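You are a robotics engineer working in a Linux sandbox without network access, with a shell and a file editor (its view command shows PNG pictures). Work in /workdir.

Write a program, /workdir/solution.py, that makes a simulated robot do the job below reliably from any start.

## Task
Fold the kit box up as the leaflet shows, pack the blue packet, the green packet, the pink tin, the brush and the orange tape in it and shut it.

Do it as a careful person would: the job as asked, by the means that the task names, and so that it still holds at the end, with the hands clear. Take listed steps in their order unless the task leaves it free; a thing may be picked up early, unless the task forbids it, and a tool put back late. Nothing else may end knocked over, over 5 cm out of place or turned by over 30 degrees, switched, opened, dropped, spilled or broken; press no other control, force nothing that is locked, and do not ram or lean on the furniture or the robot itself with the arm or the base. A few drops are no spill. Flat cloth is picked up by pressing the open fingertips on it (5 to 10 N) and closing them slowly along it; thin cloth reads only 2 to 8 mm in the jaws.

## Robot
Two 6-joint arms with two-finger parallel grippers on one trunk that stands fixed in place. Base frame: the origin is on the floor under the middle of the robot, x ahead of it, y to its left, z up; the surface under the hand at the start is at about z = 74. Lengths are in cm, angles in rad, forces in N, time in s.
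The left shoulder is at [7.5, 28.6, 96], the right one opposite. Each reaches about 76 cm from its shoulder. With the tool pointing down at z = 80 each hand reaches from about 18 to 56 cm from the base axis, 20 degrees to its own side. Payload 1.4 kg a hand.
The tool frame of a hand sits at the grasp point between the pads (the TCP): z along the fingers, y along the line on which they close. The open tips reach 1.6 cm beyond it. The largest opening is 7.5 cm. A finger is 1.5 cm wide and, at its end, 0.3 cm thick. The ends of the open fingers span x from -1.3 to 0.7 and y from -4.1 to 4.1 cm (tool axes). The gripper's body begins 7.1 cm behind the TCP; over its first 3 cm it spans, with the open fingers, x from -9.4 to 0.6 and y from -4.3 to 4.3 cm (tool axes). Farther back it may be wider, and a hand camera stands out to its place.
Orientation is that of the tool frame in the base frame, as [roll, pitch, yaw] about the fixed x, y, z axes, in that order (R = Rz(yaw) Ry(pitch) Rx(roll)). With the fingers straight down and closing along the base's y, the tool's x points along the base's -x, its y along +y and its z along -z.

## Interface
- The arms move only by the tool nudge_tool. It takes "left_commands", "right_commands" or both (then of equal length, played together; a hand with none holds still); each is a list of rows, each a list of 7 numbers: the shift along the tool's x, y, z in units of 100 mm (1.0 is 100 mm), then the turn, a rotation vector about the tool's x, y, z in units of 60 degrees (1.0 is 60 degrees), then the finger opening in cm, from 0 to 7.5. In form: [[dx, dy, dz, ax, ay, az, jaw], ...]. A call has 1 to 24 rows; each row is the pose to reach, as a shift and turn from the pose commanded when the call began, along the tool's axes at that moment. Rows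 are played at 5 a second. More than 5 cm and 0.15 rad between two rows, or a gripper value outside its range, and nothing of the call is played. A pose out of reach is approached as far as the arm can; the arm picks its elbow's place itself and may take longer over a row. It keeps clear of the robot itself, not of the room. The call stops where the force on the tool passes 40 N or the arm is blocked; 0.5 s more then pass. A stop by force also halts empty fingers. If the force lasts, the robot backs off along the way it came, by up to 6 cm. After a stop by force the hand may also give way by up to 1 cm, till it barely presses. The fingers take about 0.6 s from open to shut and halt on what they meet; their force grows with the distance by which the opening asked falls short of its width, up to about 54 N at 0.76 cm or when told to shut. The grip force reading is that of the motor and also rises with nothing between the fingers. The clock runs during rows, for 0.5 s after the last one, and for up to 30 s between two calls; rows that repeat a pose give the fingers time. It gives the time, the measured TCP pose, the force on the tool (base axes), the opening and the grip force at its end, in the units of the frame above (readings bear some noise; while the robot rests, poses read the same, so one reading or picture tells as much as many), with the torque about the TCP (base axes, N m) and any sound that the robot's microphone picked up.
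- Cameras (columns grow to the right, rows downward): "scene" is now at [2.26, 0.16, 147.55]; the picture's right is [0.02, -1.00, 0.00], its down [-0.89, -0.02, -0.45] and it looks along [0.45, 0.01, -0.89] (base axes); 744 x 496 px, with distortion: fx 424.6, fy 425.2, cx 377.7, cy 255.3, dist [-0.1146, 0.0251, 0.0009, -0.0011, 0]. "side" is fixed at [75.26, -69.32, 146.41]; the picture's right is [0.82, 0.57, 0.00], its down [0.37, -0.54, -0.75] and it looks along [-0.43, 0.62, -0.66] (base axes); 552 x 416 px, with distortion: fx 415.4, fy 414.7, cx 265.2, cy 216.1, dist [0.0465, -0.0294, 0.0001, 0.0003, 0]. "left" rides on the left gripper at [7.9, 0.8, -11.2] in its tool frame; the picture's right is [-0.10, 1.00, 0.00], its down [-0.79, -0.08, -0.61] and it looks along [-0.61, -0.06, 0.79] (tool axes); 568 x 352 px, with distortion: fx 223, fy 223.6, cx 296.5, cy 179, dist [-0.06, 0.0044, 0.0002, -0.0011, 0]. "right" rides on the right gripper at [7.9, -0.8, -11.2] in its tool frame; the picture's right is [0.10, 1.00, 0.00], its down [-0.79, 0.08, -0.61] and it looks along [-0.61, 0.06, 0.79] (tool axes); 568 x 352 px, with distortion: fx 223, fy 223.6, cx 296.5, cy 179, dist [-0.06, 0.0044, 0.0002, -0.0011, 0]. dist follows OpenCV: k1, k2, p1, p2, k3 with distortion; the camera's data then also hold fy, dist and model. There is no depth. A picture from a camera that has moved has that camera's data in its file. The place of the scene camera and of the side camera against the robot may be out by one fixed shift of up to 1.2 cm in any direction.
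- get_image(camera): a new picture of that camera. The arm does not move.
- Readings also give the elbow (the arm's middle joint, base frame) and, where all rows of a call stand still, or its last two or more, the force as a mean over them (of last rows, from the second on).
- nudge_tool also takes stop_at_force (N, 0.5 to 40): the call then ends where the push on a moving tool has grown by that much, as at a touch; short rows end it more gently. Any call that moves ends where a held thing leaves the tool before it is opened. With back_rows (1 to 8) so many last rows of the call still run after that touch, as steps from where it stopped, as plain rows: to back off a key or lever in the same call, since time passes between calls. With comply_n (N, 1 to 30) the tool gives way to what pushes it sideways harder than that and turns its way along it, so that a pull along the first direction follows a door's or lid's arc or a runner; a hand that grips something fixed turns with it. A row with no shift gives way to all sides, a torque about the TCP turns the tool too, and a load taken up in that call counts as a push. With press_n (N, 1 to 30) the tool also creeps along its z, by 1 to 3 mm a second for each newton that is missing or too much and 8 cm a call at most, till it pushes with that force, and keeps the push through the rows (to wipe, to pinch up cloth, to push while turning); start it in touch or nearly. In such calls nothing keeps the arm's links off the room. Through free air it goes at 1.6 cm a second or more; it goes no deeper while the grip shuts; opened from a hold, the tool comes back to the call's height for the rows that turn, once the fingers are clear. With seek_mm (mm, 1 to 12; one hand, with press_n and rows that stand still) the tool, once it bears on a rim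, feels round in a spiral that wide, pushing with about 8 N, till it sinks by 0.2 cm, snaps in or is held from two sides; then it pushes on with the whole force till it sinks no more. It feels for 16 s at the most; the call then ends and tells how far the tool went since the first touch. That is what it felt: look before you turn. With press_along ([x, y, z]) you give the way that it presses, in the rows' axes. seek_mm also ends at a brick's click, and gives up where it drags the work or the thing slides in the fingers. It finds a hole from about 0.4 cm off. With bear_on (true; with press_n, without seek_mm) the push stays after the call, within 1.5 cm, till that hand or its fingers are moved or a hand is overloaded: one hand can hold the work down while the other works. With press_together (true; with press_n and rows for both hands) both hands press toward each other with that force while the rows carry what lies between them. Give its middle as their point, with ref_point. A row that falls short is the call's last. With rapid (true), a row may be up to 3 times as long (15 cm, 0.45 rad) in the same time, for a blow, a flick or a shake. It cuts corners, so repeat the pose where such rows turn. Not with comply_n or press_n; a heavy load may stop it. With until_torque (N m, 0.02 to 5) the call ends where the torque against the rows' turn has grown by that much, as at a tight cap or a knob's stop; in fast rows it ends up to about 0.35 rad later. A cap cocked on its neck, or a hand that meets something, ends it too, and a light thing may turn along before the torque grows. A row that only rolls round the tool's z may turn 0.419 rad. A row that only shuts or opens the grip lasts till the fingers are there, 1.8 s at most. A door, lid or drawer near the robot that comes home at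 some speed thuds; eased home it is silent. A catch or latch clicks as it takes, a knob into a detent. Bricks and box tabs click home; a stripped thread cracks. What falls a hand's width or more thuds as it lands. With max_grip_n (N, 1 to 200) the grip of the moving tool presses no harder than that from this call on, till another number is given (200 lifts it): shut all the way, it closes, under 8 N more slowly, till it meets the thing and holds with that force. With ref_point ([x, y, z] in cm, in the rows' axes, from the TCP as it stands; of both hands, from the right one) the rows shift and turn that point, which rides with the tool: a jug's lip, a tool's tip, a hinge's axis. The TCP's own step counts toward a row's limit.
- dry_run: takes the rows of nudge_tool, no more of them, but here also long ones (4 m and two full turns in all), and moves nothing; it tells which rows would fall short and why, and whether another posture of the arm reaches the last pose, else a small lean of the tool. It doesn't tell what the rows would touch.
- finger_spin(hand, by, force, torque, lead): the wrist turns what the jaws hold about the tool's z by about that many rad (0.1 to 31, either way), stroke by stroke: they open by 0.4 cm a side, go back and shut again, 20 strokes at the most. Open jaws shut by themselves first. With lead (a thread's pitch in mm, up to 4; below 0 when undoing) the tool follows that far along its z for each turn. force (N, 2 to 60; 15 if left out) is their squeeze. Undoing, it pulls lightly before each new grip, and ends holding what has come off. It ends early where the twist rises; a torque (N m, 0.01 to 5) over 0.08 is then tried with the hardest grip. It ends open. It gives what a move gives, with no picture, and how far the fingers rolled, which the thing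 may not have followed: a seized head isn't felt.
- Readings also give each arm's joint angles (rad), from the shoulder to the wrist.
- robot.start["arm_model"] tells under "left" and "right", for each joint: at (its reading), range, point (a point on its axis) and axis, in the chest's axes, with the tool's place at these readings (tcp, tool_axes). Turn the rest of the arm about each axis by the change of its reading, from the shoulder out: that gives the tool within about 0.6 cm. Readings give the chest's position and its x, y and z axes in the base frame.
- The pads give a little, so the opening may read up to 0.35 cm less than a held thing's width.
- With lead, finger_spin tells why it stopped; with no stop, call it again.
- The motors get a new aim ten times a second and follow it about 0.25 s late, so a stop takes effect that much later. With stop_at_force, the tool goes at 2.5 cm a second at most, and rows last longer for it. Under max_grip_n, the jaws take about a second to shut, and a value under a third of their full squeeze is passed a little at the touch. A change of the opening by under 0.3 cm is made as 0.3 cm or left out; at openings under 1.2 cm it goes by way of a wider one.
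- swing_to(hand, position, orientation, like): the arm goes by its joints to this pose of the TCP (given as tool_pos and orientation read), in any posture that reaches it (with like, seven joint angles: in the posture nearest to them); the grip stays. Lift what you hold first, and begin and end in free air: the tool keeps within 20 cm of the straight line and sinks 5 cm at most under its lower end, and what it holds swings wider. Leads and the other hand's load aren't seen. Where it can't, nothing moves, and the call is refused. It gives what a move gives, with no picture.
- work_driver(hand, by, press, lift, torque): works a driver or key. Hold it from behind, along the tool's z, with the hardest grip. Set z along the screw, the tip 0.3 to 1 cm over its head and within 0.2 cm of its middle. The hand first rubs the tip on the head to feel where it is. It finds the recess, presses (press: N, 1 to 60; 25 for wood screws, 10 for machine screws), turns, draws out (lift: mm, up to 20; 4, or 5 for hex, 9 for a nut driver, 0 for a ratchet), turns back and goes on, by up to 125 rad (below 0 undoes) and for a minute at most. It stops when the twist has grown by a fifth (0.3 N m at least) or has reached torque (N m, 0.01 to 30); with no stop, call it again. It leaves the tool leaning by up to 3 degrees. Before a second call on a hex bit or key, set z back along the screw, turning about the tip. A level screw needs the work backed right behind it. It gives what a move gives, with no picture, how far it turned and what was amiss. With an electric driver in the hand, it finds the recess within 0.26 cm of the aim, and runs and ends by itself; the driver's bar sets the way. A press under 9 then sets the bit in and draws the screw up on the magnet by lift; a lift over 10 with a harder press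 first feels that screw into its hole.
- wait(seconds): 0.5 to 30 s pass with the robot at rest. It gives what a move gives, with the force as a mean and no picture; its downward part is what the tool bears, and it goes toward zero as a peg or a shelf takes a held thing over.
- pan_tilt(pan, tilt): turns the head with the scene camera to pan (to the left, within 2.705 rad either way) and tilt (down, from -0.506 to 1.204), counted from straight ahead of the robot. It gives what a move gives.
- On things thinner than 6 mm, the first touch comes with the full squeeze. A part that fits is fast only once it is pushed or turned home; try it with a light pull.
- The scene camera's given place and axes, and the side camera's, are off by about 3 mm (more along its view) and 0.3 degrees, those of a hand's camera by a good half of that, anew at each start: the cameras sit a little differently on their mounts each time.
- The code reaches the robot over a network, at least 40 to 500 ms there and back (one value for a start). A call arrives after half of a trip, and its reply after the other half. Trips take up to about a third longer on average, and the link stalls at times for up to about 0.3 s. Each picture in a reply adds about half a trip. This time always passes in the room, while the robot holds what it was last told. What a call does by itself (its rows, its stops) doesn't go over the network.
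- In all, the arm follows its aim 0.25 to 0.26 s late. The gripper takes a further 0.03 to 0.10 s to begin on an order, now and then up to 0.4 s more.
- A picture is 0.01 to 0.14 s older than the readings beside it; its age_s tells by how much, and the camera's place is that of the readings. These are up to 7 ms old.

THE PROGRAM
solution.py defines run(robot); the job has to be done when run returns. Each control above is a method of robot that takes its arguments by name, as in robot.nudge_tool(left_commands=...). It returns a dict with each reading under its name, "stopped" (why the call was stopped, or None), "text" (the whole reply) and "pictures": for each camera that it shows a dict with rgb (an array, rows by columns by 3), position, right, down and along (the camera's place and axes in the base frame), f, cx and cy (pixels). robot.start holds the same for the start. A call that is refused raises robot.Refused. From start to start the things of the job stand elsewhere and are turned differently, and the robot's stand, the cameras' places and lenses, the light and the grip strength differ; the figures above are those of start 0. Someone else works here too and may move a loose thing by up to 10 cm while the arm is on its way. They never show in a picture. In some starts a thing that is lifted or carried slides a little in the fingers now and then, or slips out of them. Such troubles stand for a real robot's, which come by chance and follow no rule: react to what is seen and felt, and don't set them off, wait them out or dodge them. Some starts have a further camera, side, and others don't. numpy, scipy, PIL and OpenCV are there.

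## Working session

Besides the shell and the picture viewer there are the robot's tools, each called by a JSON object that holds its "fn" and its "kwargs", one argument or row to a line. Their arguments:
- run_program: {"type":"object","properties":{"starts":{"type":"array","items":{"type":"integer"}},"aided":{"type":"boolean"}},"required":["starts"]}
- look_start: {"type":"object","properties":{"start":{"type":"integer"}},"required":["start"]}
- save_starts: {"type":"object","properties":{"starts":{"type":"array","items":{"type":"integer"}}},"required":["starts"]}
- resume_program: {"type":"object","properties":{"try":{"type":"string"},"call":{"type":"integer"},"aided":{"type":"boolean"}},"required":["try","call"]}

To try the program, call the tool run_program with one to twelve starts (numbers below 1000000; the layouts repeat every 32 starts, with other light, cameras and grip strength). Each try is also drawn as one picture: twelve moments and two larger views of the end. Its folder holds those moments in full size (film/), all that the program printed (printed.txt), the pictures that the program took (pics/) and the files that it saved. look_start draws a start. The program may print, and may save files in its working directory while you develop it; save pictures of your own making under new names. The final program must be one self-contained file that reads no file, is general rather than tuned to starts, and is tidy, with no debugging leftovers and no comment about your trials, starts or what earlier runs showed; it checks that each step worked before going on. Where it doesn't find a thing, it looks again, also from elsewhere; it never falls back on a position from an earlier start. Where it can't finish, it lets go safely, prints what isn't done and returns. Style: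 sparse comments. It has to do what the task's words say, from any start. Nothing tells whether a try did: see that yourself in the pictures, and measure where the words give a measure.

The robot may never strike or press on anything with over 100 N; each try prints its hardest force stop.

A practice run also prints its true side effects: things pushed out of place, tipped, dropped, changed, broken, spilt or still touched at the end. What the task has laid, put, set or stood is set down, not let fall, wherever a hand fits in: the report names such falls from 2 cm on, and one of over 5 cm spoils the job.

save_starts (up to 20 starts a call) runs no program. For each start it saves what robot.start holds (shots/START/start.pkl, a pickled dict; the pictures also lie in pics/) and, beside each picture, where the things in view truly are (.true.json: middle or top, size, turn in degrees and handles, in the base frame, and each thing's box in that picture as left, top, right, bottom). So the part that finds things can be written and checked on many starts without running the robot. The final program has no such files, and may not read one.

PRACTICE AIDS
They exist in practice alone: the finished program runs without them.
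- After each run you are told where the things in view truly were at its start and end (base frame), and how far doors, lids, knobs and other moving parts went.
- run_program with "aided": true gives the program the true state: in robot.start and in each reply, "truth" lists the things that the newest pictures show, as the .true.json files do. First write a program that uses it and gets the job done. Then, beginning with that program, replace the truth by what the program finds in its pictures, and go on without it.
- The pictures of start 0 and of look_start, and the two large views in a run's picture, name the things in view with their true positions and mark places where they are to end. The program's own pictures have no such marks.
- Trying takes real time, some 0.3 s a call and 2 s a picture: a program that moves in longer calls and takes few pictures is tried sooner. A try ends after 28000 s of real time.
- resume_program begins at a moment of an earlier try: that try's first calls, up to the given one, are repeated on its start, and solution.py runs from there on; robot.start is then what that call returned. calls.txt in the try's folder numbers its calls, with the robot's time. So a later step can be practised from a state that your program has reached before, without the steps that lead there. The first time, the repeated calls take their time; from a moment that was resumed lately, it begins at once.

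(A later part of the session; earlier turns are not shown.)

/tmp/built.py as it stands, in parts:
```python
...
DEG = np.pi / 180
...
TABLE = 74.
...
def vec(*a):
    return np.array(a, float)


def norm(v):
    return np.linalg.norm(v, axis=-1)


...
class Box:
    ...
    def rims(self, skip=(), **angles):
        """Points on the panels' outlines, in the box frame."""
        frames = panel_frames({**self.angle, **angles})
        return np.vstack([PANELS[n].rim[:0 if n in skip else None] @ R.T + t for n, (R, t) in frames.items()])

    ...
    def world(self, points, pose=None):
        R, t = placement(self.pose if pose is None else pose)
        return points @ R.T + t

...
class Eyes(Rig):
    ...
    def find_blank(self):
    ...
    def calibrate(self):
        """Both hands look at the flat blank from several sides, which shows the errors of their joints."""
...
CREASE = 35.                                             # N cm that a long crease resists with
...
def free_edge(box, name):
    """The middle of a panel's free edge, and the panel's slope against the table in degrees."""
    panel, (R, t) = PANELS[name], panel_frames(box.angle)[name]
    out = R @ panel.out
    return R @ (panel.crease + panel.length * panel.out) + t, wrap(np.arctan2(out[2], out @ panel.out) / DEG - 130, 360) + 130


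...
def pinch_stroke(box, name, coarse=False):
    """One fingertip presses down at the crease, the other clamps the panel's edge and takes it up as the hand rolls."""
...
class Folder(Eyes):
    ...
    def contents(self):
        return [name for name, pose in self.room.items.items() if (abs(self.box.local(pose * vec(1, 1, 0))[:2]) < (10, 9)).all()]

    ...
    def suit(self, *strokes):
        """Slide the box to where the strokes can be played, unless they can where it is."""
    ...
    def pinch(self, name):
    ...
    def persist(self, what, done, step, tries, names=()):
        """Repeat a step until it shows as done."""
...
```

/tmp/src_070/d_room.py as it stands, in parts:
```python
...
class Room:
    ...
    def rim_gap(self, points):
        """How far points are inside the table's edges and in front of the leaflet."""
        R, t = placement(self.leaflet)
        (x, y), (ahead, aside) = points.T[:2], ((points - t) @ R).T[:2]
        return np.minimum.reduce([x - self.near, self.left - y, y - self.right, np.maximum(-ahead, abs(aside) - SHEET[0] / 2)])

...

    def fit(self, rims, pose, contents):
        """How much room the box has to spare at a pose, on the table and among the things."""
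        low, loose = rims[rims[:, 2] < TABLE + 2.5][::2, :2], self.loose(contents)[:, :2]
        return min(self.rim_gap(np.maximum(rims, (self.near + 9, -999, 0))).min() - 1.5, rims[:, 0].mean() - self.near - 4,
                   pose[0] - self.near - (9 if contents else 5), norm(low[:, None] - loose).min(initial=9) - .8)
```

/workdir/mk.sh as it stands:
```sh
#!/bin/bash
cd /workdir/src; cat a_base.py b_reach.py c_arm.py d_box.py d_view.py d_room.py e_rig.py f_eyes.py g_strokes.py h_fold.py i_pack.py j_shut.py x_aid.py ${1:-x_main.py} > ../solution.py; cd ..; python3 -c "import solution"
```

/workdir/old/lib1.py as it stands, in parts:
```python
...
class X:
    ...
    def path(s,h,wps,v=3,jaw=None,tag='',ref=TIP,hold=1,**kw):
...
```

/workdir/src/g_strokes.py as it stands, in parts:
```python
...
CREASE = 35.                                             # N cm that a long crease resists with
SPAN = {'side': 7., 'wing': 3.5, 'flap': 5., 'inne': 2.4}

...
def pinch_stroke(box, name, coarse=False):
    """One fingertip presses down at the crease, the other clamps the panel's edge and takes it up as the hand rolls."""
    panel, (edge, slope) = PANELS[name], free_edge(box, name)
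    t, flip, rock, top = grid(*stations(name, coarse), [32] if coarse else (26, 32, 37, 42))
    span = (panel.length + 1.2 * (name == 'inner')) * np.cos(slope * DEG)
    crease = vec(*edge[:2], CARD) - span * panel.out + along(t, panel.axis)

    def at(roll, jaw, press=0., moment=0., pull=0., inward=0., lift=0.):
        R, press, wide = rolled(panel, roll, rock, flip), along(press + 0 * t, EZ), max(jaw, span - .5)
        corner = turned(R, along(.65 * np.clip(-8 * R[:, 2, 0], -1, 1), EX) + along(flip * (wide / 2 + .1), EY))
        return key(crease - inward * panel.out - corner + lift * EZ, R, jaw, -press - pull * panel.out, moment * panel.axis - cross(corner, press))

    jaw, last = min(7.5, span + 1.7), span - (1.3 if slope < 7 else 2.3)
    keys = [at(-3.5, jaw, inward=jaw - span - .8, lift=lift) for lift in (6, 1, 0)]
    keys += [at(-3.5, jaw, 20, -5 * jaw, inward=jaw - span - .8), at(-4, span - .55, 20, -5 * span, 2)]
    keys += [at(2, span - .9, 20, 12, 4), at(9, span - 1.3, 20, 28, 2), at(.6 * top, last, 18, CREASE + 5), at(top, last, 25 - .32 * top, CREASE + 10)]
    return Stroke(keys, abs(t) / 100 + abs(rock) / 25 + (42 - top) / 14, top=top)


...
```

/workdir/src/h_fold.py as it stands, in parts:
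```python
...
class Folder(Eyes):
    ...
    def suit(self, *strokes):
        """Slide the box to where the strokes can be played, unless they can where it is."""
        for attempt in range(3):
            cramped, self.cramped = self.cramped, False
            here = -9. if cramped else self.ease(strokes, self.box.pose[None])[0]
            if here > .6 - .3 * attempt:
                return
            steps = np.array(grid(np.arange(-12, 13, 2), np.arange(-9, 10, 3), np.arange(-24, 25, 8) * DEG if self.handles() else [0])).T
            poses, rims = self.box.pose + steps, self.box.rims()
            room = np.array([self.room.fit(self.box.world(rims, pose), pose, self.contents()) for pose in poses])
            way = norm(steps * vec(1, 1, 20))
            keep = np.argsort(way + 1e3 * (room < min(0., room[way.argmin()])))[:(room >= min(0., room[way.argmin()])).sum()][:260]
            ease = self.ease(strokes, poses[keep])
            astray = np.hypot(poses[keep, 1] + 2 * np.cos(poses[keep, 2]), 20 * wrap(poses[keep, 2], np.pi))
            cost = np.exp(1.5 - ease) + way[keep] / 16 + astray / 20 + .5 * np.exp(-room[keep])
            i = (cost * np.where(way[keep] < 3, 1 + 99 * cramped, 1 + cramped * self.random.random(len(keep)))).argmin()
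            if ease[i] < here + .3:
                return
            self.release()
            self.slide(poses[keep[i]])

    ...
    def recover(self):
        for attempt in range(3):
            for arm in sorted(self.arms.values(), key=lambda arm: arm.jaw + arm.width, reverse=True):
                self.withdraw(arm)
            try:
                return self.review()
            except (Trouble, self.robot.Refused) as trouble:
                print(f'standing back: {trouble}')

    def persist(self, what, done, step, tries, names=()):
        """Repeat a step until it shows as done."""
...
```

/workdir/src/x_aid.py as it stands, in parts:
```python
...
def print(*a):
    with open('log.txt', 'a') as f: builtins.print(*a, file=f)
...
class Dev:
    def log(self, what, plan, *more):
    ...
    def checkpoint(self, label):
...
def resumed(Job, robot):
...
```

```bash
cd /workdir; cut -c1-220 runs/072_start4/log.txt | head -40; echo; cut -c1-200 runs/072_start16/log.txt | head -40
```

```text
42 58s cal None [ 35.  105.  -56.2  59.2] [80.4  1.1 -6.9] {'blue ': 0.9, 'green': 0.5, 'pink ': 0.8, 'orang': 1.0, 'brush': 0.9} | [48. -4.  1.] [ 0.6 -0.2 -1.1]  
checkpoint cal call 43
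53 78s slide l m3.3 [48.2 -4.2  0. ] [50.2 -4.2  0. ] | [50. -4.  1.] [ 0.7 -0.2 -1. ]  
    60 stopped in row 3 (right hand): the force on the tool passed its limit at 40 N (the readings are from after the stop); the commanded pose is now the measured one
folding the side-: the right arm stopped in row 3 (right hand): the force on the tool passed its limit at 40 N (the readings are from after the stop); the commanded pose is now the measured one
67 106s review None | [50. -4.  1.] [ 0.7 -0.2 -0.2]  
79 125s pinch r m0.3 side- [32.] [ 5.6 22.6  4.2 21.2] | [50. -4.  1.] [ 0.7 -0.2 -0.9]  s- 14/15
91 141s pinch r m0.4 side- [32.] [ 5.2 19.   3.2 25.2] | [50. -4.  2.] [ 0.6 -0.2 -0.9]  s- 30/30
102 160s roll r m0.0 side- [130.] 0.2 | [50. -3.  3.] [ 0.7 -0.2 -0.2]  s- 67/68
113 184s slide r m5.7 [50.2 -3.4  0. ] [42.2 -0.4  0.5] | [42. -1. 26.] [ 0.7 -0.  -0.1]  
126 210s pinch l m1.4 side+ [42.] [ 4.7 11.1  3.7  0.2] | [42. -1. 26.] [ 0.9 -0.3 -1.2]  
    133 stopped in row 13 (left hand): the arm was blocked (hand on something outside); the commanded pose is now the measured one
folding the side+: the left arm stopped in row 13 (left hand): the arm was blocked (hand on something outside); the commanded pose is now the measured one
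140 235s review None | [41. -1. 26.] [ 0.4 -0.3 -1.5]  s+ 8/0 s- 74/67
152 257s pinch l m0.9 side+ [42.] [ 4.9 10.   2.6  0. ] | [40. -1. 26.] [ 0.6 -0.4 -1.5] sh0.80 s+ 13/4
164 275s pinch l m1.3 side+ [42.] [4.5 3.3 2.5 0.1] | [40. -2. 25.] [ 0.5 -0.3 -0.7] sh0.78 
    170 heard: thud
folding the side+: the panel is not between the fingers
   not seen 176 0.04
   not seen 179 0.03
   not seen 183 0.06
183 307s review None | [40. -2. 25.] [14.1 25.8 87. ] sh0.06 s+ 3~4
   not seen 187 0.07
folding the side+: the box is not seen where it should be
   not seen 192 0.06
   not seen 195 0.05
   not seen 199 0.07
199 338s review None | [40. -2. 25.] [14.1 25.8 87. ] sh0.07 
   not seen 203 0.02
folding the side+: the box is not seen where it should be
   not seen 208 0.03
   not seen 211 0.07
   not seen 215 0.12
215 369s review None | [40. -2. 25.] [14.1 25.8 87. ] sh0.12 
   not seen 219 0.04
folding the side+: the box is not seen where it should be
   not seen 224 0.05
   not seen 227 0.02
   not seen 231 0.00
231 399s review None | [40. -2. 25.] [14.1 25.8 87. ] sh0.00 

42 60s cal None [ 34.2 104.2 -56.2  60. ] [74.   7.3  8.7] {'blue ': 0.9, 'green': 0.9, 'pink ': 0.7, 'orang': 1.5, 'brush': 1.1} | [ 51. -10.  22.] [ 0.8 -0.4 -0.6]  
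checkpoint cal call 43
    50 stopped in row 4 (right hand): the force on the tool passed its limit at 40 N (the readings are from after the stop); the commanded pose is now the measured one
folding the side-: the right arm stopped in row 4 (right hand): the force on the tool passed its limit at 40 N (the readings are from after the stop); the commanded pose is now the measured one
57 86s review None | [ 51. -10.  23.] [ 0.8 -0.4 -0.3]  
69 106s pinch r m1.2 side- [26.] [ 4.8 14.5  4.2 20.2] | [ 52. -10.  23.] [ 0.8 -0.4 -1.1]  s- 11/12
folding the side-: the panel is not between the fingers
84 139s review None | [55. -8. 22.] [ 0.8 -0.4 -0. ]  
93 153s slide r m1.4 [55.1 -8.1  0.4] [53.1 -8.1  0.4] | [54. -8. 22.] [ 0.7 -0.4 -0.3]  
    100 stopped in row 4 (left hand): the force on the tool passed its limit at 40 N (the readings are from after the stop); the commanded pose is now the measured one
folding the side-: the left arm stopped in row 4 (left hand): the force on the tool passed its limit at 40 N (the readings are from after the stop); the commanded pose is now the measured one
108 184s review None | [54. -8. 22.] [ 0.8 -0.4 -0.2]  
    113 stopped in row 8 (left hand): the arm was blocked (hand on something outside); the commanded pose is now the measured one
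folding the side-: the left arm stopped in row 8 (left hand): the arm was blocked (hand on something outside); the commanded pose is now the measured one
120 207s review None | [54. -8. 22.] [ 0.9 -0.4 -0.4]  
    126 stopped in row 9 (left hand): the arm was blocked (hand on something outside); the commanded pose is now the measured one
folding the side-: the left arm stopped in row 9 (left hand): the arm was blocked (hand on something outside); the commanded pose is now the measured one
133 232s review None | [55. -8. 22.] [ 0.8 -0.4 -0.5]  
145 253s pinch l m1.2 side- [26.] [ 4.8 22.5  4.3 26.2] | [55. -8. 21.] [ 0.8 -0.5 -0.8]  s- 19/19
155 273s slide r m1.5 [54.7 -8.   0.4] [52.7 -8.   0.4] | [54. -8. 21.] [ 0.8 -0.5 -0.9]  
168 300s roll l m1.7 side- [130.] 0.18 | [53. -8. 20.] [ 0.8 -0.4 -0.2]  s- 68/66
180 323s slide r m6.5 [53.4 -8.2  0.3] [45.4  0.8  0.6] | [46.  0. 35.] [ 0.9 -0.3 -0.2]  
193 348s pinch l m1.4 side+ [42.] [ 5.2 12.8  4.  14.9] | [46.  0. 35.] [ 1.1 -0.4 -0.2]  s+ 21/20
204 366s roll l m2.8 side+ [151.] 0.29 | [47. -0. 36.] [ 0.9 -0.4 -1. ]  s+ 75/75 be+ 0/-3
checkpoint sides call 205
218 394s flatten l m3.0 side+ | [47. -0. 36.] [ 1.1 -0.4 -1. ]  s+ 85/86 fe+ -35~-1 be+ -37/-36
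233 429s flatten r m3.9 side- | [47. -0. 36.] [ 0.7 -0.4 -1.2]  fe+ -35~-36 s- 88/79 fe- -5/-6 be- -6/-6
checkpoint flat call 234
248 457s pinch r m1.3 inner [42.] [ 5.8 14.5  4.9  3. ] | [47. -0. 36.] [ 0.9 -0.5 -0.2]  top 11/0 inn 13/14
262 483s slide l m2.2 [46.9 -0.3  0.6] [40.9  5.7  0.2] | [40.  5. 12.] [ 0.9 -0.3 -1.1]  s- 84/79
274 507s slide r m6.3 [40.4  5.5  0.2] [40.4 -3.5 -0.1] | [40. -3. -4.] [ 0.8 -0.2 -1. ]  
285 522s slide r m6.3 [40.4 -3.3 -0.1] [40.4  2.7  0.2] | [40.  3. 11.] [ 0.8 -0.2 -0.9]  
301 561s ear l m1.0 back ear+ [170.] 0.36 | [40.  3. 14.] [ 1.1 -0.4 -1.1]  be+ 81/80 s- 79/79
314 588s slide r m6.0 [40.5  2.6  0.2] [42.5  2.6 -0. ] | [42.  3. -2.] [ 0.9 -0.3 -1.1]  
328 618s ear l m1.8 back ear- [170.] 0.2 | [43.  3. -2.] [ 1.1 -0.4 -1.2]  be- 88/89
340 641s slide l m6.6 [42.6  2.5 -0. ] [40.6 -3.5 -0.2] | [ 41.  -3. -10.] [ 1.  -0.4 -0.6]  
356 680s ear r m1.9 front ear+ [170.] 0.27 | [ 40.  -3. -12.] [ 0.8 -0.4 -1. ]  fe+ 88/84
368 703s slide r m5.7 [40.3 -3.3 -0.2] [42.3 -3.3  0.1] | [42. -3.  4.] [ 0.8 -0.3 -0.1]  
384 739s ear r m2.2 front ear- [170.] 0.2 | [42. -3.  4.] [ 0.9 -0.4 -1.1]  fe- 90/89
checkpoint ears call 385
```

```bash
cd /workdir; cat > /tmp/e.py <<'EOF'
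import sys; sys.path.append('/tmp'); from sub import *
sub(G,"""    span = (panel.length + 1.2 * (name == 'inner')) * np.cos(slope * DEG)
""","""    span = (panel.length + INSET * (name == 'inner')) * np.cos(slope * DEG)
""")
sub(G,"""    jaw, last = min(7.5, span + 1.7), span - (1.3 if slope < 7 else 2.3)
    keys = [at(-3.5, jaw, inward=jaw - span - .8, lift=lift) for lift in (6, 1, 0)]
    keys += [at(-3.5, jaw, 20, -5 * jaw, inward=jaw - span - .8), at(-4, span - .55, 20, -5 * span, 2)]
    keys += [at(2, span - .9, 20, 12, 4), at(9, span - 1.3, 20, 28, 2), at(.6 * top, last, 18, CREASE + 5), at(top, last, 25 - .32 * top, CREASE + 10)]
""","""    jaw = min(7.5, span + 1.7)
    inward, ask = (jaw - span) / 2, span - vec(*ASKS if name == 'inner' else (.55, .9, 1.3, 1.3 if slope < 7 else 2.3))
    keys = [at(-3.5, jaw, inward=inward, lift=lift) for lift in (6, 1, 0)]
    keys += [at(-3.5, jaw, 20, -5 * jaw, inward=inward), at(-4, ask[0], 20, -5 * span, 2), at(2, ask[1], 20, 12, 4), at(9, ask[2], 20, 28, 2)]
    keys += [at(.6 * top, ask[3], 18, CREASE + 5), at(top, ask[3], 25 - .32 * top, CREASE + 10)]
""")
sub(G,"SPAN = {","INSET, ASKS = 1.4, (.3, .3, .6, .6)\nSPAN = {")
R='/workdir/src/d_room.py'
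sub(R,"""    def fit(self, rims, pose, contents):
        \"\"\"How much room the box has to spare at a pose, on the table and among the things.\"\"\"
        low, loose = rims[rims[:, 2] < TABLE + 2.5][::2, :2], self.loose(contents)[:, :2]
        return min(self.rim_gap(np.maximum(rims, (self.near + 9, -999, 0))).min() - 1.5, rims[:, 0].mean() - self.near - 4,
                   pose[0] - self.near - (9 if contents else 5), norm(low[:, None] - loose).min(initial=9) - .8)
""","""    def poise(self, rims, pose, contents):
        \"\"\"How much nearer to the table's edge the box could safely lie.\"\"\"
        return min(rims[:, 0].mean() - 6, pose[0] - (9 if contents else 6)) - self.near

    def fit(self, rims, contents):
        \"\"\"How much room the box has to spare, on the table and among the things.\"\"\"
        low, loose = rims[rims[:, 2] < TABLE + 2.5][::2, :2], self.loose(contents)[:, :2]
        return min(self.rim_gap(np.maximum(rims, (self.near + 9, -999, 0))).min() - 1.5, norm(low[:, None] - loose).min(initial=9) - .8)
""")
sub(H,"""            poses, rims = self.box.pose + steps, self.box.rims()
            room = np.array([self.room.fit(self.box.world(rims, pose), pose, self.contents()) for pose in poses])
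            way = norm(steps * vec(1, 1, 20))
            keep = np.argsort(way + 1e3 * (room < min(0., room[way.argmin()])))[:(room >= min(0., room[way.argmin()])).sum()][:260]
""","""            poses, rims, contents = self.box.pose + steps, self.box.rims(), self.contents()
            poise, room = np.array([(self.room.poise(points, pose, contents), self.room.fit(points, contents))
                                    for pose in poses for points in [self.box.world(rims, pose)]]).T
            way = norm(steps * vec(1, 1, 20))
            allowed = (poise >= 0) & (room >= min(0., room[way.argmin()])) | (way == 0)
            keep, room = np.argsort(way + 1e3 * ~allowed)[:min(260, allowed.sum())], np.minimum(room, poise + 1)
""")
sub(H,"""            try:
                step()
            except (Trouble, self.robot.Refused) as trouble:
                print(f'{what}: {trouble}')""","""            self.cramped |= self.room.poise(self.box.world(self.box.rims()), self.box.pose, self.contents()) < -1.5
            try:
                step()
            except (Trouble, self.robot.Refused) as trouble:
                print(f'{what}: {trouble}')""")
EOF
python3 /tmp/e.py; cat > /tmp/p1.py <<'EOF'

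class Trial(Dev, Job):
    pass


def run(robot):
    global ASKS
    job, at = resumed(Trial, robot)
    s = int(os.getcwd().split('start')[-1])
    ASKS = [(.3, .3, .6, .6), (.45, .45, .8, .8)][s % 2]
    try:
        job.find_blank(); job.calibrate(); job.log('cal', None, ASKS); job.checkpoint('cal')
        def step():
            job.suit(pinch_stroke(job.box, 'inner', True))
            job.pinch('inner')
        job.persist('lifting the inner wall', lambda: free_edge(job.box, 'inner')[1] > 12, step, 5)
    except Exception:
        import traceback; print(traceback.format_exc()[-300:])
EOF
./mk.sh /tmp/p1.py
```

```text
(no output)
```

{"fn": "run_program", "kwargs": {
  "starts": [0,1,6,13,14,15],
  "aided": true
}}

```text
start 0: the program ran to its end; ended at 119 s after 80 calls; force stops 0; side effects: none; picture: runs/073_start0/film.png
truly, at the start (base frame, cm): kit box middle [44.8, -12.1, 74.1], turned 9.0 degrees; blue packet middle [28.8, -43.8, 74.9], turned 140.0 degrees; kit box inside top [44.8, -11.9, 74.3], turned 9.0 degrees; green packet middle [37.6, -42.0, 74.9], turned -88.0 degrees; pink tin middle [48.6, -38.5, 74.8], turned 44.0 degrees; brush middle [38.9, 34.0, 74.9], turned 154.0 degrees; orange tape middle [38.5, 49.4, 74.9], turned 96.0 degrees; kit box left front ear middle [34.1, -25.6, 74.1], turned to -0.0 degrees (shut 90.0, open 0.0); kit box inner wall middle [47.5, -29.3, 74.1], turned to -0.0 degrees (shut 90.0, open 0.0); kit box wall top middle [47.1, -26.5, 74.1], turned to -0.0 degrees (shut 90.0, open 0.0); kit box front wall middle [46.6, -23.6, 74.1], turned to -0.0 degrees (shut 90.0, open 0.0); kit box left lid wing middle [29.7, 9.1, 74.1], turned to 0.0 degrees (shut 90.0, open 0.0);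 kit box left side middle [32.3, -14.0, 74.1], turned to 0.0 degrees (shut 90.0, open 0.0); kit box left back ear middle [30.5, -2.5, 74.1], turned to 0.0 degrees (shut 90.0, open 0.0); kit box lid middle [41.3, 10.6, 74.1], turned to 0.0 degrees (shut 90.0, open 0.0); kit box back wall middle [43.0, -0.5, 74.1], turned to -0.0 degrees (shut 90.0, open 0.0)
truly, at the end (base frame, cm): kit box middle [45.1, -13.1, 74.2], turned 9.0 degrees; blue packet middle [28.8, -43.8, 74.9], turned 140.0 degrees; kit box inside top [45.0, -12.9, 74.3], turned 9.0 degrees; green packet middle [37.6, -42.0, 74.9], turned -88.0 degrees; pink tin middle [48.6, -38.5, 74.8], turned 44.0 degrees; brush middle [38.9, 34.0, 74.9], turned 154.0 degrees; orange tape middle [38.5, 49.4, 74.9], turned 96.0 degrees; kit box inner wall middle [47.8, -30.1, 75.2], turned to -0.2 degrees (shut 90.0, open 0.0); kit box wall top middle [47.3, -27.5, 74.3], turned to 18.8 degrees (shut 90.0, open 0.0); kit box front wall middle [46.9, -24.6, 74.2], turned to -0.0 degrees (shut 90.0, open 0.0); kit box left front ear middle [34.3, -26.6, 74.2], turned to 0.0 degrees (shut 90.0, open 0.0); kit box right front ear middle [59.4, -22.7, 74.2], turned to 0.0 degrees (shut 90.0, open 0.0); kit box left side middle [32.5, -15.0, 74.2], turned to 0.1 degrees (shut 90.0, open 0.0); kit box right side middle [57.6, -11.1, 74.2], turned to 0.0 degrees (shut 90.0, open 0.0); kit box back wall middle [43.2, -1.5, 74.1], turned to 0.0 degrees (shut 90.0, open 0.0); kit box left back ear middle [30.7, -3.5, 74.2], turned to 0.0 degrees (shut 90.0, open 0.0)
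truly, parts that move: kit box left front ear turns from 90 (shut) to 0 (open) degrees: -0 at the start, -0 to -0 on the way, 0 at the end; kit box inner wall turns from 90 (shut) to 0 (open) degrees: -0 at the start, -1.4 to 12.1 on the way, -0.2 at the end; kit box wall top turns from 90 (shut) to 0 (open) degrees: -0 at the start, -0 to 44.7 on the way, 18.8 at the end; kit box front wall turns from 90 (shut) to 0 (open) degrees: -0 at the start, -0.1 to -0 on the way, -0 at the end; kit box left lid wing turns from 90 (shut) to 0 (open) degrees: 0 at the start, 0 to 0 on the way, 0 at the end; kit box left side turns from 90 (shut) to 0 (open) degrees: 0 at the start, 0 to 0.1 on the way, 0.1 at the end; kit box left back ear turns from 90 (shut) to 0 (open) degrees: 0 at the start, 0 to 0 on the way, 0 at the end; kit box lid turns from 90 (shut) to 0 (open) degrees: 0 at the start, 0 to 0 on the way, 0 at the end

start 1: the program ran to its end; ended at 124 s after 82 calls; force stops 1, the hardest at 40 N; side effects: none; picture: runs/073_start1/film.png
truly, at the start (base frame, cm): kit box middle [44.6, -15.5, 74.1], turned 18.0 degrees; blue packet middle [29.3, -46.2, 74.9], turned 70.0 degrees; kit box inside top [44.5, -15.3, 74.3], turned 18.0 degrees; green packet middle [43.1, -52.0, 74.9], turned 75.0 degrees; pink tin middle [47.4, -41.3, 74.8], turned -176.0 degrees; brush middle [63.3, 35.3, 74.9], turned 104.0 degrees; orange tape middle [30.4, 41.8, 74.9], turned -122.0 degrees; kit box left side middle [32.5, -19.4, 74.1], turned to 0.0 degrees (shut 90.0, open 0.0); kit box left front ear middle [36.1, -30.6, 74.1], turned to -0.0 degrees (shut 90.0, open 0.0); kit box left back ear middle [28.9, -8.3, 74.1], turned to 0.0 degrees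 (shut 90.0, open 0.0); kit box front wall middle [48.2, -26.6, 74.1], turned to -0.0 degrees (shut 90.0, open 0.0); kit box wall top middle [49.1, -29.4, 74.1], turned to -0.0 degrees (shut 90.0, open 0.0); kit box inner wall middle [50.0, -32.1, 74.1], turned to -0.0 degrees (shut 90.0, open 0.0); kit box back wall middle [41.0, -4.3, 74.1], turned to -0.0 degrees (shut 90.0, open 0.0); kit box lid flap middle [34.2, 16.5, 74.1], turned to 0.0 degrees (shut 90.0, open 0.0); kit box left lid wing middle [26.3, 3.0, 74.1], turned to 0.0 degrees (shut 90.0, open 0.0)
truly, at the end (base frame, cm): kit box middle [45.0, -16.0, 74.2], turned 18.0 degrees; blue packet middle [29.3, -46.2, 74.9], turned 70.0 degrees; kit box inside top [44.9, -15.9, 74.3], turned 18.0 degrees; green packet middle [43.1, -52.0, 74.9], turned 75.0 degrees; pink tin middle [47.4, -41.3, 74.8], turned -176.0 degrees; brush middle [63.3, 35.3, 74.9], turned 104.0 degrees; orange tape middle [30.4, 41.8, 74.9], turned -122.0 degrees; kit box inner wall middle [50.4, -32.5, 75.1], turned to -0.3 degrees (shut 90.0, open 0.0); kit box wall top middle [49.6, -29.9, 74.3], turned to 17.7 degrees (shut 90.0, open 0.0); kit box front wall middle [48.7, -27.2, 74.2], turned to -0.0 degrees (shut 90.0, open 0.0); kit box right front ear middle [60.7, -23.2, 74.2], turned to 0.0 degrees (shut 90.0, open 0.0); kit box left front ear middle [36.6, -31.2, 74.2], turned to 0.3 degrees (shut 90.0, open 0.0); kit box right side middle [57.1, -12.1, 74.2], turned to 0.0 degrees (shut 90.0, open 0.0); kit box left side middle [32.9, -20.0, 74.2], turned to 0.0 degrees (shut 90.0, open 0.0); kit box back wall middle [41.3, -4.9, 74.1], turned to 0.0 degrees (shut 90.0, open 0.0); kit box right back ear middle [53.4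, -1.0, 74.2], turned to 0.0 degrees (shut 90.0, open 0.0)
truly, parts that move: kit box left side turns from 90 (shut) to 0 (open) degrees: 0 at the start, 0 to 0 on the way, 0 at the end; kit box left front ear turns from 90 (shut) to 0 (open) degrees: -0 at the start, -0 to 0.3 on the way, 0.3 at the end; kit box left back ear turns from 90 (shut) to 0 (open) degrees: 0 at the start, 0 to 0 on the way, -0 at the end; kit box front wall turns from 90 (shut) to 0 (open) degrees: -0 at the start, -0.1 to -0 on the way, -0 at the end; kit box wall top turns from 90 (shut) to 0 (open) degrees: -0 at the start, -0 to 42.6 on the way, 17.7 at the end; kit box inner wall turns from 90 (shut) to 0 (open) degrees: -0 at the start, -1.3 to 13.4 on the way, -0.3 at the end; kit box back wall turns from 90 (shut) to 0 (open) degrees: -0 at the start, -0 to -0 on the way, 0 at the end; kit box lid flap turns from 90 (shut) to 0 (open) degrees: 0 at the start, 0 to 0 on the way, 0 at the end

start 6: the program ran to its end; ended at 111 s after 68 calls; force stops 0; side effects: none; picture: runs/073_start6/film.png
truly, at the start (base frame, cm): kit box middle [44.1, -13.2, 74.1], turned 11.0 degrees; blue packet middle [47.0, -42.8, 74.9], turned 25.0 degrees; kit box inside top [44.1, -13.0, 74.3], turned 11.0 degrees; green packet middle [54.1, -53.3, 74.9], turned 97.0 degrees; pink tin middle [66.6, -28.3, 74.8], turned -65.0 degrees; brush middle [40.7, 30.8, 74.9], turned 32.0 degrees; orange tape middle [44.0, 40.1, 74.9], turned -26.0 degrees; kit box left front ear middle [33.8, -27.1, 74.1], turned to -0.0 degrees (shut 90.0, open 0.0); kit box front wall middle [46.3, -24.7, 74.1], turned to -0.0 degrees (shut 90.0, open 0.0); kit box wall top middle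 [46.8, -27.5, 74.1], turned to -0.0 degrees (shut 90.0, open 0.0); kit box left side middle [31.6, -15.5, 74.1], turned to 0.0 degrees (shut 90.0, open 0.0); kit box left lid wing middle [28.4, 7.5, 74.1], turned to 0.0 degrees (shut 90.0, open 0.0); kit box inner wall middle [47.4, -30.3, 74.1], turned to -0.0 degrees (shut 90.0, open 0.0); kit box left back ear middle [29.5, -4.0, 74.1], turned to 0.0 degrees (shut 90.0, open 0.0); kit box lid middle [39.9, 9.4, 74.1], turned to -0.0 degrees (shut 90.0, open 0.0); kit box back wall middle [42.0, -1.6, 74.1], turned to -0.0 degrees (shut 90.0, open 0.0)
truly, at the end (base frame, cm): kit box middle [44.3, -14.0, 74.2], turned 11.0 degrees; blue packet middle [47.0, -42.8, 74.9], turned 25.0 degrees; kit box inside top [44.3, -13.8, 74.3], turned 11.0 degrees; green packet middle [54.1, -53.3, 74.9], turned 97.0 degrees; pink tin middle [66.6, -28.3, 74.8], turned -65.0 degrees; brush middle [40.7, 30.8, 74.9], turned 32.0 degrees; orange tape middle [44.0, 40.1, 74.9], turned -26.0 degrees; kit box inner wall middle [47.5, -30.9, 75.2], turned to -0.4 degrees (shut 90.0, open 0.0); kit box wall top middle [47.0, -28.3, 74.3], turned to 18.7 degrees (shut 90.0, open 0.0); kit box front wall middle [46.5, -25.5, 74.2], turned to -0.0 degrees (shut 90.0, open 0.0); kit box right front ear middle [59.0, -23.1, 74.2], turned to 0.1 degrees (shut 90.0, open 0.0); kit box left front ear middle [34.0, -27.9, 74.2], turned to 0.0 degrees (shut 90.0, open 0.0); kit box right side middle [56.8, -11.6, 74.2], turned to 0.0 degrees (shut 90.0, open 0.0); kit box left side middle [31.8, -16.3, 74.2], turned to 0.1 degrees (shut 90.0, open 0.0); kit box back wall middle [42.1, -2.4, 74.1], turned to 0.0 degrees (shut 90.0, open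 0.0); kit box right back ear middle [54.6, -0.1, 74.2], turned to 0.0 degrees (shut 90.0, open 0.0)
truly, parts that move: kit box left front ear turns from 90 (shut) to 0 (open) degrees: -0 at the start, -0 to -0 on the way, 0 at the end; kit box front wall turns from 90 (shut) to 0 (open) degrees: -0 at the start, -0.1 to -0 on the way, -0 at the end; kit box wall top turns from 90 (shut) to 0 (open) degrees: -0 at the start, -0 to 43.9 on the way, 18.7 at the end; kit box left side turns from 90 (shut) to 0 (open) degrees: 0 at the start, 0 to 0.1 on the way, 0.1 at the end; kit box left lid wing turns from 90 (shut) to 0 (open) degrees: 0 at the start, 0 to 0 on the way, 0 at the end; kit box inner wall turns from 90 (shut) to 0 (open) degrees: -0 at the start, -1.4 to 12.2 on the way, -0.4 at the end; kit box left back ear turns from 90 (shut) to 0 (open) degrees: 0 at the start, 0 to 0 on the way, 0 at the end; kit box lid turns from 90 (shut) to 0 (open) degrees: -0 at the start, -0 to -0 on the way, -0 at the end

start 13: the program ran to its end; ended at 107 s after 80 calls; force stops 0; side effects: none; picture: runs/073_start13/film.png
truly, at the start (base frame, cm): kit box middle [39.8, -2.5, 74.1], turned -17.0 degrees; blue packet middle [61.4, -26.0, 74.9], turned 58.0 degrees; kit box inside top [39.8, -2.3, 74.3], turned -17.0 degrees; green packet middle [34.3, -40.6, 74.9], turned -105.0 degrees; pink tin middle [43.5, -30.0, 74.8], turned 167.0 degrees; brush middle [37.7, 46.2, 74.9], turned 52.0 degrees; orange tape middle [55.7, 41.0, 74.9], turned 147.0 degrees; kit box left back ear middle [31.1, 12.4, 74.1], turned to 0.0 degrees (shut 90.0, open 0.0); kit box left lid wing middle [35.5, 23.2, 74.1], turned to 0.0 degrees (shut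 90.0, open 0.0); kit box back wall middle [43.2, 8.7, 74.1], turned to -0.0 degrees (shut 90.0, open 0.0); kit box lid middle [46.6, 19.4, 74.1], turned to 0.0 degrees (shut 90.0, open 0.0); kit box left side middle [27.6, 1.3, 74.1], turned to 0.0 degrees (shut 90.0, open 0.0); kit box lid flap middle [49.8, 29.7, 74.1], turned to 0.0 degrees (shut 90.0, open 0.0); kit box right lid wing middle [57.8, 16.2, 74.1], turned to 0.0 degrees (shut 90.0, open 0.0); kit box right back ear middle [55.4, 4.9, 74.1], turned to 0.0 degrees (shut 90.0, open 0.0); kit box right side middle [51.9, -6.3, 74.1], turned to 0.0 degrees (shut 90.0, open 0.0)
truly, at the end (base frame, cm): kit box middle [40.0, -2.9, 74.2], turned -16.0 degrees; blue packet middle [61.4, -26.0, 74.9], turned 58.0 degrees; kit box inside top [40.1, -2.8, 74.3], turned -16.0 degrees; green packet middle [34.3, -40.6, 74.9], turned -105.0 degrees; pink tin middle [43.5, -30.0, 74.8], turned 167.0 degrees; brush middle [37.7, 46.2, 74.9], turned 52.0 degrees; orange tape middle [55.7, 41.0, 74.9], turned 147.0 degrees; kit box inner wall middle [35.2, -19.6, 75.0], turned to -0.6 degrees (shut 90.0, open 0.0); kit box wall top middle [36.0, -17.0, 74.3], turned to 16.7 degrees (shut 90.0, open 0.0); kit box front wall middle [36.8, -14.2, 74.2], turned to -0.0 degrees (shut 90.0, open 0.0); kit box left front ear middle [24.6, -10.7, 74.2], turned to 0.1 degrees (shut 90.0, open 0.0); kit box right front ear middle [48.9, -17.8, 74.2], turned to 0.1 degrees (shut 90.0, open 0.0); kit box left side middle [27.8, 0.6, 74.2], turned to 0.0 degrees (shut 90.0, open 0.0); kit box right side middle [52.2, -6.5, 74.2], turned to 0.0 degrees (shut 90.0, open 0.0); kit box back wall middle [43.3, 8.3, 74.2], turned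 to -0.0 degrees (shut 90.0, open 0.0); kit box left back ear middle [31.1, 11.8, 74.2], turned to 0.0 degrees (shut 90.0, open 0.0)
truly, parts that move: kit box left back ear turns from 90 (shut) to 0 (open) degrees: 0 at the start, 0 to 0 on the way, 0 at the end; kit box left lid wing turns from 90 (shut) to 0 (open) degrees: 0 at the start, 0 to 0 on the way, 0 at the end; kit box back wall turns from 90 (shut) to 0 (open) degrees: -0 at the start, -0 to -0 on the way, -0 at the end; kit box lid turns from 90 (shut) to 0 (open) degrees: 0 at the start, 0 to 0 on the way, 0 at the end; kit box left side turns from 90 (shut) to 0 (open) degrees: 0 at the start, 0 to 0 on the way, 0 at the end; kit box lid flap turns from 90 (shut) to 0 (open) degrees: 0 at the start, 0 to 0 on the way, 0 at the end; kit box right lid wing turns from 90 (shut) to 0 (open) degrees: 0 at the start, 0 to 0 on the way, 0 at the end; kit box right back ear turns from 90 (shut) to 0 (open) degrees: 0 at the start, 0 to 0 on the way, 0 at the end

start 14: the program ran to its end; ended at 140 s after 79 calls; force stops 0; side effects: none; picture: runs/073_start14/film.png
truly, at the start (base frame, cm): kit box middle [48.4, -6.0, 74.1], turned 6.0 degrees; blue packet middle [55.9, -34.0, 74.9], turned -132.0 degrees; kit box inside top [48.3, -5.8, 74.3], turned 6.0 degrees; green packet middle [46.2, -47.1, 74.9], turned -34.0 degrees; pink tin middle [68.1, -36.1, 74.8], turned 173.0 degrees; brush middle [43.4, 50.3, 74.9], turned -57.0 degrees; orange tape middle [42.3, 34.6, 74.9], turned 94.0 degrees; kit box left lid wing middle [34.4, 16.0, 74.1], turned to 0.0 degrees (shut 90.0, open 0.0); kit box left back ear middle [34.5, 4.3, 74.1], turned to 0.0 degrees (shut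 90.0, open 0.0); kit box left side middle [35.7, -7.3, 74.1], turned to 0.0 degrees (shut 90.0, open 0.0); kit box lid middle [46.1, 16.8, 74.1], turned to 0.0 degrees (shut 90.0, open 0.0); kit box back wall middle [47.2, 5.6, 74.1], turned to -0.0 degrees (shut 90.0, open 0.0); kit box lid flap middle [45.0, 27.5, 74.1], turned to 0.0 degrees (shut 90.0, open 0.0); kit box left front ear middle [36.9, -19.0, 74.1], turned to -0.0 degrees (shut 90.0, open 0.0); kit box right lid wing middle [57.7, 18.3, 74.1], turned to 0.0 degrees (shut 90.0, open 0.0); kit box inner wall middle [50.1, -23.4, 74.1], turned to -0.0 degrees (shut 90.0, open 0.0)
truly, at the end (base frame, cm): kit box middle [48.4, -7.0, 74.2], turned 6.0 degrees; blue packet middle [55.9, -34.0, 74.9], turned -132.0 degrees; kit box inside top [48.4, -6.9, 74.3], turned 6.0 degrees; green packet middle [46.2, -47.1, 74.9], turned -34.0 degrees; pink tin middle [68.1, -36.1, 74.8], turned 173.0 degrees; brush middle [43.4, 50.3, 74.9], turned -57.0 degrees; orange tape middle [42.3, 34.6, 74.9], turned 94.0 degrees; kit box inner wall middle [50.3, -24.3, 74.8], turned to -0.8 degrees (shut 90.0, open 0.0); kit box wall top middle [50.0, -21.6, 74.2], turned to 13.3 degrees (shut 90.0, open 0.0); kit box front wall middle [49.7, -18.7, 74.2], turned to -0.0 degrees (shut 90.0, open 0.0); kit box left front ear middle [37.1, -20.1, 74.2], turned to 0.3 degrees (shut 90.0, open 0.0); kit box right front ear middle [62.3, -17.3, 74.2], turned to 0.2 degrees (shut 90.0, open 0.0); kit box left side middle [35.8, -8.4, 74.2], turned to 0.0 degrees (shut 90.0, open 0.0); kit box right side middle [61.1, -5.6, 74.2], turned to 0.1 degrees (shut 90.0, open 0.0); kit box back wall middle [47.1, 4.6, 74.2], turned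 to -0.0 degrees (shut 90.0, open 0.0); kit box left back ear middle [34.5, 3.2, 74.2], turned to 0.0 degrees (shut 90.0, open 0.0)
truly, parts that move: kit box left lid wing turns from 90 (shut) to 0 (open) degrees: 0 at the start, 0 to 0 on the way, 0 at the end; kit box left back ear turns from 90 (shut) to 0 (open) degrees: 0 at the start, 0 to 0 on the way, 0 at the end; kit box left side turns from 90 (shut) to 0 (open) degrees: 0 at the start, 0 to 0 on the way, 0 at the end; kit box lid turns from 90 (shut) to 0 (open) degrees: 0 at the start, 0 to 0 on the way, 0 at the end; kit box back wall turns from 90 (shut) to 0 (open) degrees: -0 at the start, -0 to -0 on the way, -0 at the end; kit box lid flap turns from 90 (shut) to 0 (open) degrees: 0 at the start, 0 to 0 on the way, 0 at the end; kit box left front ear turns from 90 (shut) to 0 (open) degrees: -0 at the start, -0 to 0.3 on the way, 0.3 at the end; kit box right lid wing turns from 90 (shut) to 0 (open) degrees: 0 at the start, 0 to 0 on the way, 0 at the end

start 15: the program ran to its end; ended at 118 s after 81 calls; force stops 1, the hardest at 40 N; side effects: none; picture: runs/073_start15/film.png
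truly, at the start (base frame, cm): kit box middle [42.2, -1.2, 74.1], turned -21.0 degrees; blue packet middle [33.6, -26.2, 74.9], turned 51.0 degrees; kit box inside top [42.3, -1.1, 74.3], turned -21.0 degrees; green packet middle [45.7, -33.4, 74.9], turned 141.0 degrees; pink tin middle [54.9, -23.4, 74.8], turned -99.0 degrees; brush middle [40.7, 37.8, 74.9], turned -4.0 degrees; orange tape middle [50.8, 57.0, 74.9], turned 40.0 degrees; kit box left front ear middle [26.1, -7.5, 74.1], turned to -0.0 degrees (shut 90.0, open 0.0); kit box wall top middle [36.9, -14.8, 74.1], turned to -0.0 degrees (shut 90.0, open 0.0); kit box front wall middle [37.9, -12.2, 74.1], turned to -0.0 degrees (shut 90.0, open 0.0); kit box inner wall middle [35.8, -17.5, 74.1], turned to -0.0 degrees (shut 90.0, open 0.0); kit box left side middle [30.4, 3.4, 74.1], turned to 0.0 degrees (shut 90.0, open 0.0); kit box left back ear middle [34.7, 14.3, 74.1], turned to 0.0 degrees (shut 90.0, open 0.0); kit box right front ear middle [49.7, -16.8, 74.1], turned to -0.0 degrees (shut 90.0, open 0.0); kit box left lid wing middle [39.9, 24.7, 74.1], turned to 0.0 degrees (shut 90.0, open 0.0); kit box right side middle [54.1, -5.9, 74.1], turned to 0.0 degrees (shut 90.0, open 0.0)
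truly, at the end (base frame, cm): kit box middle [42.8, -0.6, 74.2], turned -21.0 degrees; blue packet middle [33.6, -26.2, 74.9], turned 51.0 degrees; kit box inside top [42.8, -0.5, 74.3], turned -21.0 degrees; green packet middle [45.7, -33.4, 74.9], turned 141.0 degrees; pink tin middle [54.9, -23.4, 74.8], turned -99.0 degrees; brush middle [40.7, 37.8, 74.9], turned -4.0 degrees; orange tape middle [50.8, 57.0, 74.9], turned 40.0 degrees; kit box inner wall middle [36.4, -16.9, 74.7], turned to -1.4 degrees (shut 90.0, open 0.0); kit box wall top middle [37.5, -14.3, 74.2], turned to 11.8 degrees (shut 90.0, open 0.0); kit box front wall middle [38.5, -11.6, 74.2], turned to -0.2 degrees (shut 90.0, open 0.0); kit box left front ear middle [26.7, -7.0, 74.2], turned to 0.1 degrees (shut 90.0, open 0.0); kit box right front ear middle [50.3, -16.2, 74.2], turned to 0.3 degrees (shut 90.0, open 0.0); kit box left side middle [30.9, 4.0, 74.2], turned to 0.1 degrees (shut 90.0, open 0.0); kit box right side middle [54.6, -5.2, 74.2], turned to 0.1 degrees (shut 90.0, open 0.0); kit box back wall middle [47.0, 10.3, 74.2], turned to 0.0 degrees (shut 90.0, open 0.0); kit box left back ear middle [35.2, 14.8, 74.2], turned to 0.0 degrees (shut 90.0, open 0.0)
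truly, parts that move: kit box left front ear turns from 90 (shut) to 0 (open) degrees: -0 at the start, -0 to 0.1 on the way, 0.1 at the end; kit box wall top turns from 90 (shut) to 0 (open) degrees: -0 at the start, -0 to 11.8 on the way, 11.8 at the end; kit box front wall turns from 90 (shut) to 0 (open) degrees: -0 at the start, -0.2 to -0 on the way, -0.2 at the end; kit box inner wall turns from 90 (shut) to 0 (open) degrees: -0 at the start, -1.4 to -0 on the way, -1.4 at the end; kit box left side turns from 90 (shut) to 0 (open) degrees: 0 at the start, 0 to 0.1 on the way, 0.1 at the end; kit box left back ear turns from 90 (shut) to 0 (open) degrees: 0 at the start, 0 to 0 on the way, 0 at the end; kit box right front ear turns from 90 (shut) to 0 (open) degrees: -0 at the start, -0 to 0.3 on the way, 0.3 at the end; kit box left lid wing turns from 90 (shut) to 0 (open) degrees: 0 at the start, 0 to 0 on the way, 0 at the end
```

```bash
cd /workdir; for s in 0 1 6 13 14 15; do echo "-- $s"; grep -v checkpoint runs/073_start$s/log.txt | cut -c1-230; done
```

```text
-- 0
43 62s cal None (0.3, 0.3, 0.6, 0.6) | [ 44. -12.   9.] [-0.5  0.3 -0.2]  
56 83s pinch r m0.8 inner [42.] [6.2 3.3 5.7 0.1] | [ 44. -12.   9.] [-0.5  0.2 -0.1]  top 5/5 inn 5/4
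68 100s pinch r m0.8 inner [42.] [6.  6.4 5.6 0. ] | [ 44. -12.   9.] [-0.6  0.3 -0.1]  top 11/11 inn 11/10
80 118s pinch r m0.8 inner [42.] [6.  3.7 5.7 0.1] | [ 44. -13.   9.] [-0.6  0.3 -0. ]  top 20/19 inn 20/19
-- 1
44 64s cal None (0.45, 0.45, 0.8, 0.8) | [ 45. -16.  18.] [ 0.7 -0.5 -0.3]  
    51 stopped in row 2 (right hand): the force on the tool passed its limit at 40 N (the readings are from after the stop); the commanded pose is now the measured one
lifting the inner wall: the right arm stopped in row 2 (right hand): the force on the tool passed its limit at 40 N (the readings are from after the stop); the commanded pose is now the measured one
58 85s review None | [ 45. -16.  18.] [ 0.7 -0.6 -0.3]  
70 105s pinch r m1.4 inner [42.] [6.  6.  5.4 0.1] | [ 46. -16.  18.] [ 0.8 -0.5 -0.1]  top 8/8 inn 8/7
82 123s pinch r m1.4 inner [42.] [5.9 2.9 5.5 0. ] | [ 46. -17.  18.] [ 0.9 -0.5  0.1]  top 18/18 inn 19/17
-- 6
43 69s cal None (0.3, 0.3, 0.6, 0.6) | [ 44. -13.  10.] [ 0.3  0.3 -0.5]  
56 91s pinch r m0.8 inner [42.] [6.1 7.6 5.6 0. ] | [ 44. -13.  10.]   top 9/10 inn 9/8
68 110s pinch r m0.8 inner [42.] [ 6.1 12.2  5.7  0. ] | [ 44. -14.  11.]   top 18/19 inn 20/18
-- 13
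43 55s cal None (0.45, 0.45, 0.8, 0.8) | [ 39.  -2. -18.] [-0.4  0.3 -0.5]  
56 75s pinch r m1.3 inner [42.] [6.  7.8 5.4 0. ] | [ 40.  -2. -17.] [-0.3  0.3 -0. ]  top 5/5 inn 5/3
68 91s pinch r m1.3 inner [42.] [6.  9.5 5.4 0. ] | [ 40.  -2. -17.] [-0.3  0.3  0.4]  top 10/8 inn 9/8
80 106s pinch r m1.3 inner [42.] [5.9 8.3 5.5 0.6] | [ 40.  -3. -16.]   top 18/17 inn 17/16
-- 14
42 73s cal None (0.3, 0.3, 0.6, 0.6) | [48. -6.  6.] [-0.7  0.5  0. ]  
55 97s pinch r m1.3 inner [42.] [6.  1.3 5.7 0. ] | [48. -6.  6.] [-0.7  0.5  0.5]  top 5/6 inn 5/4
67 118s pinch r m1.3 inner [42.] [6.  1.1 5.7 0.1] | [48. -6.  7.] [-0.7  0.4  0.6]  top 10/11 inn 10/10
79 139s pinch r m1.3 inner [42.] [5.9 1.5 5.6 0. ] | [48. -7.  7.] [-0.6  0.4  0.8]  
-- 15
43 60s cal None (0.45, 0.45, 0.8, 0.8) | [ 43.  -1. -21.] [ 0.5  0.6 -0.3]  
    49 stopped in row 3 (right hand): the force on the tool passed its limit at 40 N (the readings are from after the stop); the commanded pose is now the measured one
lifting the inner wall: the right arm stopped in row 3 (right hand): the force on the tool passed its limit at 40 N (the readings are from after the stop); the commanded pose is now the measured one
56 79s review None | [ 43.  -1. -21.] [ 0.5  0.6 -0.2]  
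69 101s pinch l m0.8 inner [42.] [6.  7.4 5.5 0. ] | [ 43.  -1. -21.] [0.5 0.5 0.7]  top 8/8 inn 8/6
81 118s pinch l m0.8 inner [42.] [5.9 5.9 5.4 0. ] | [ 43.  -0. -21.] [0.5 0.5 0.1]  top 12/12 inn 12/10
```

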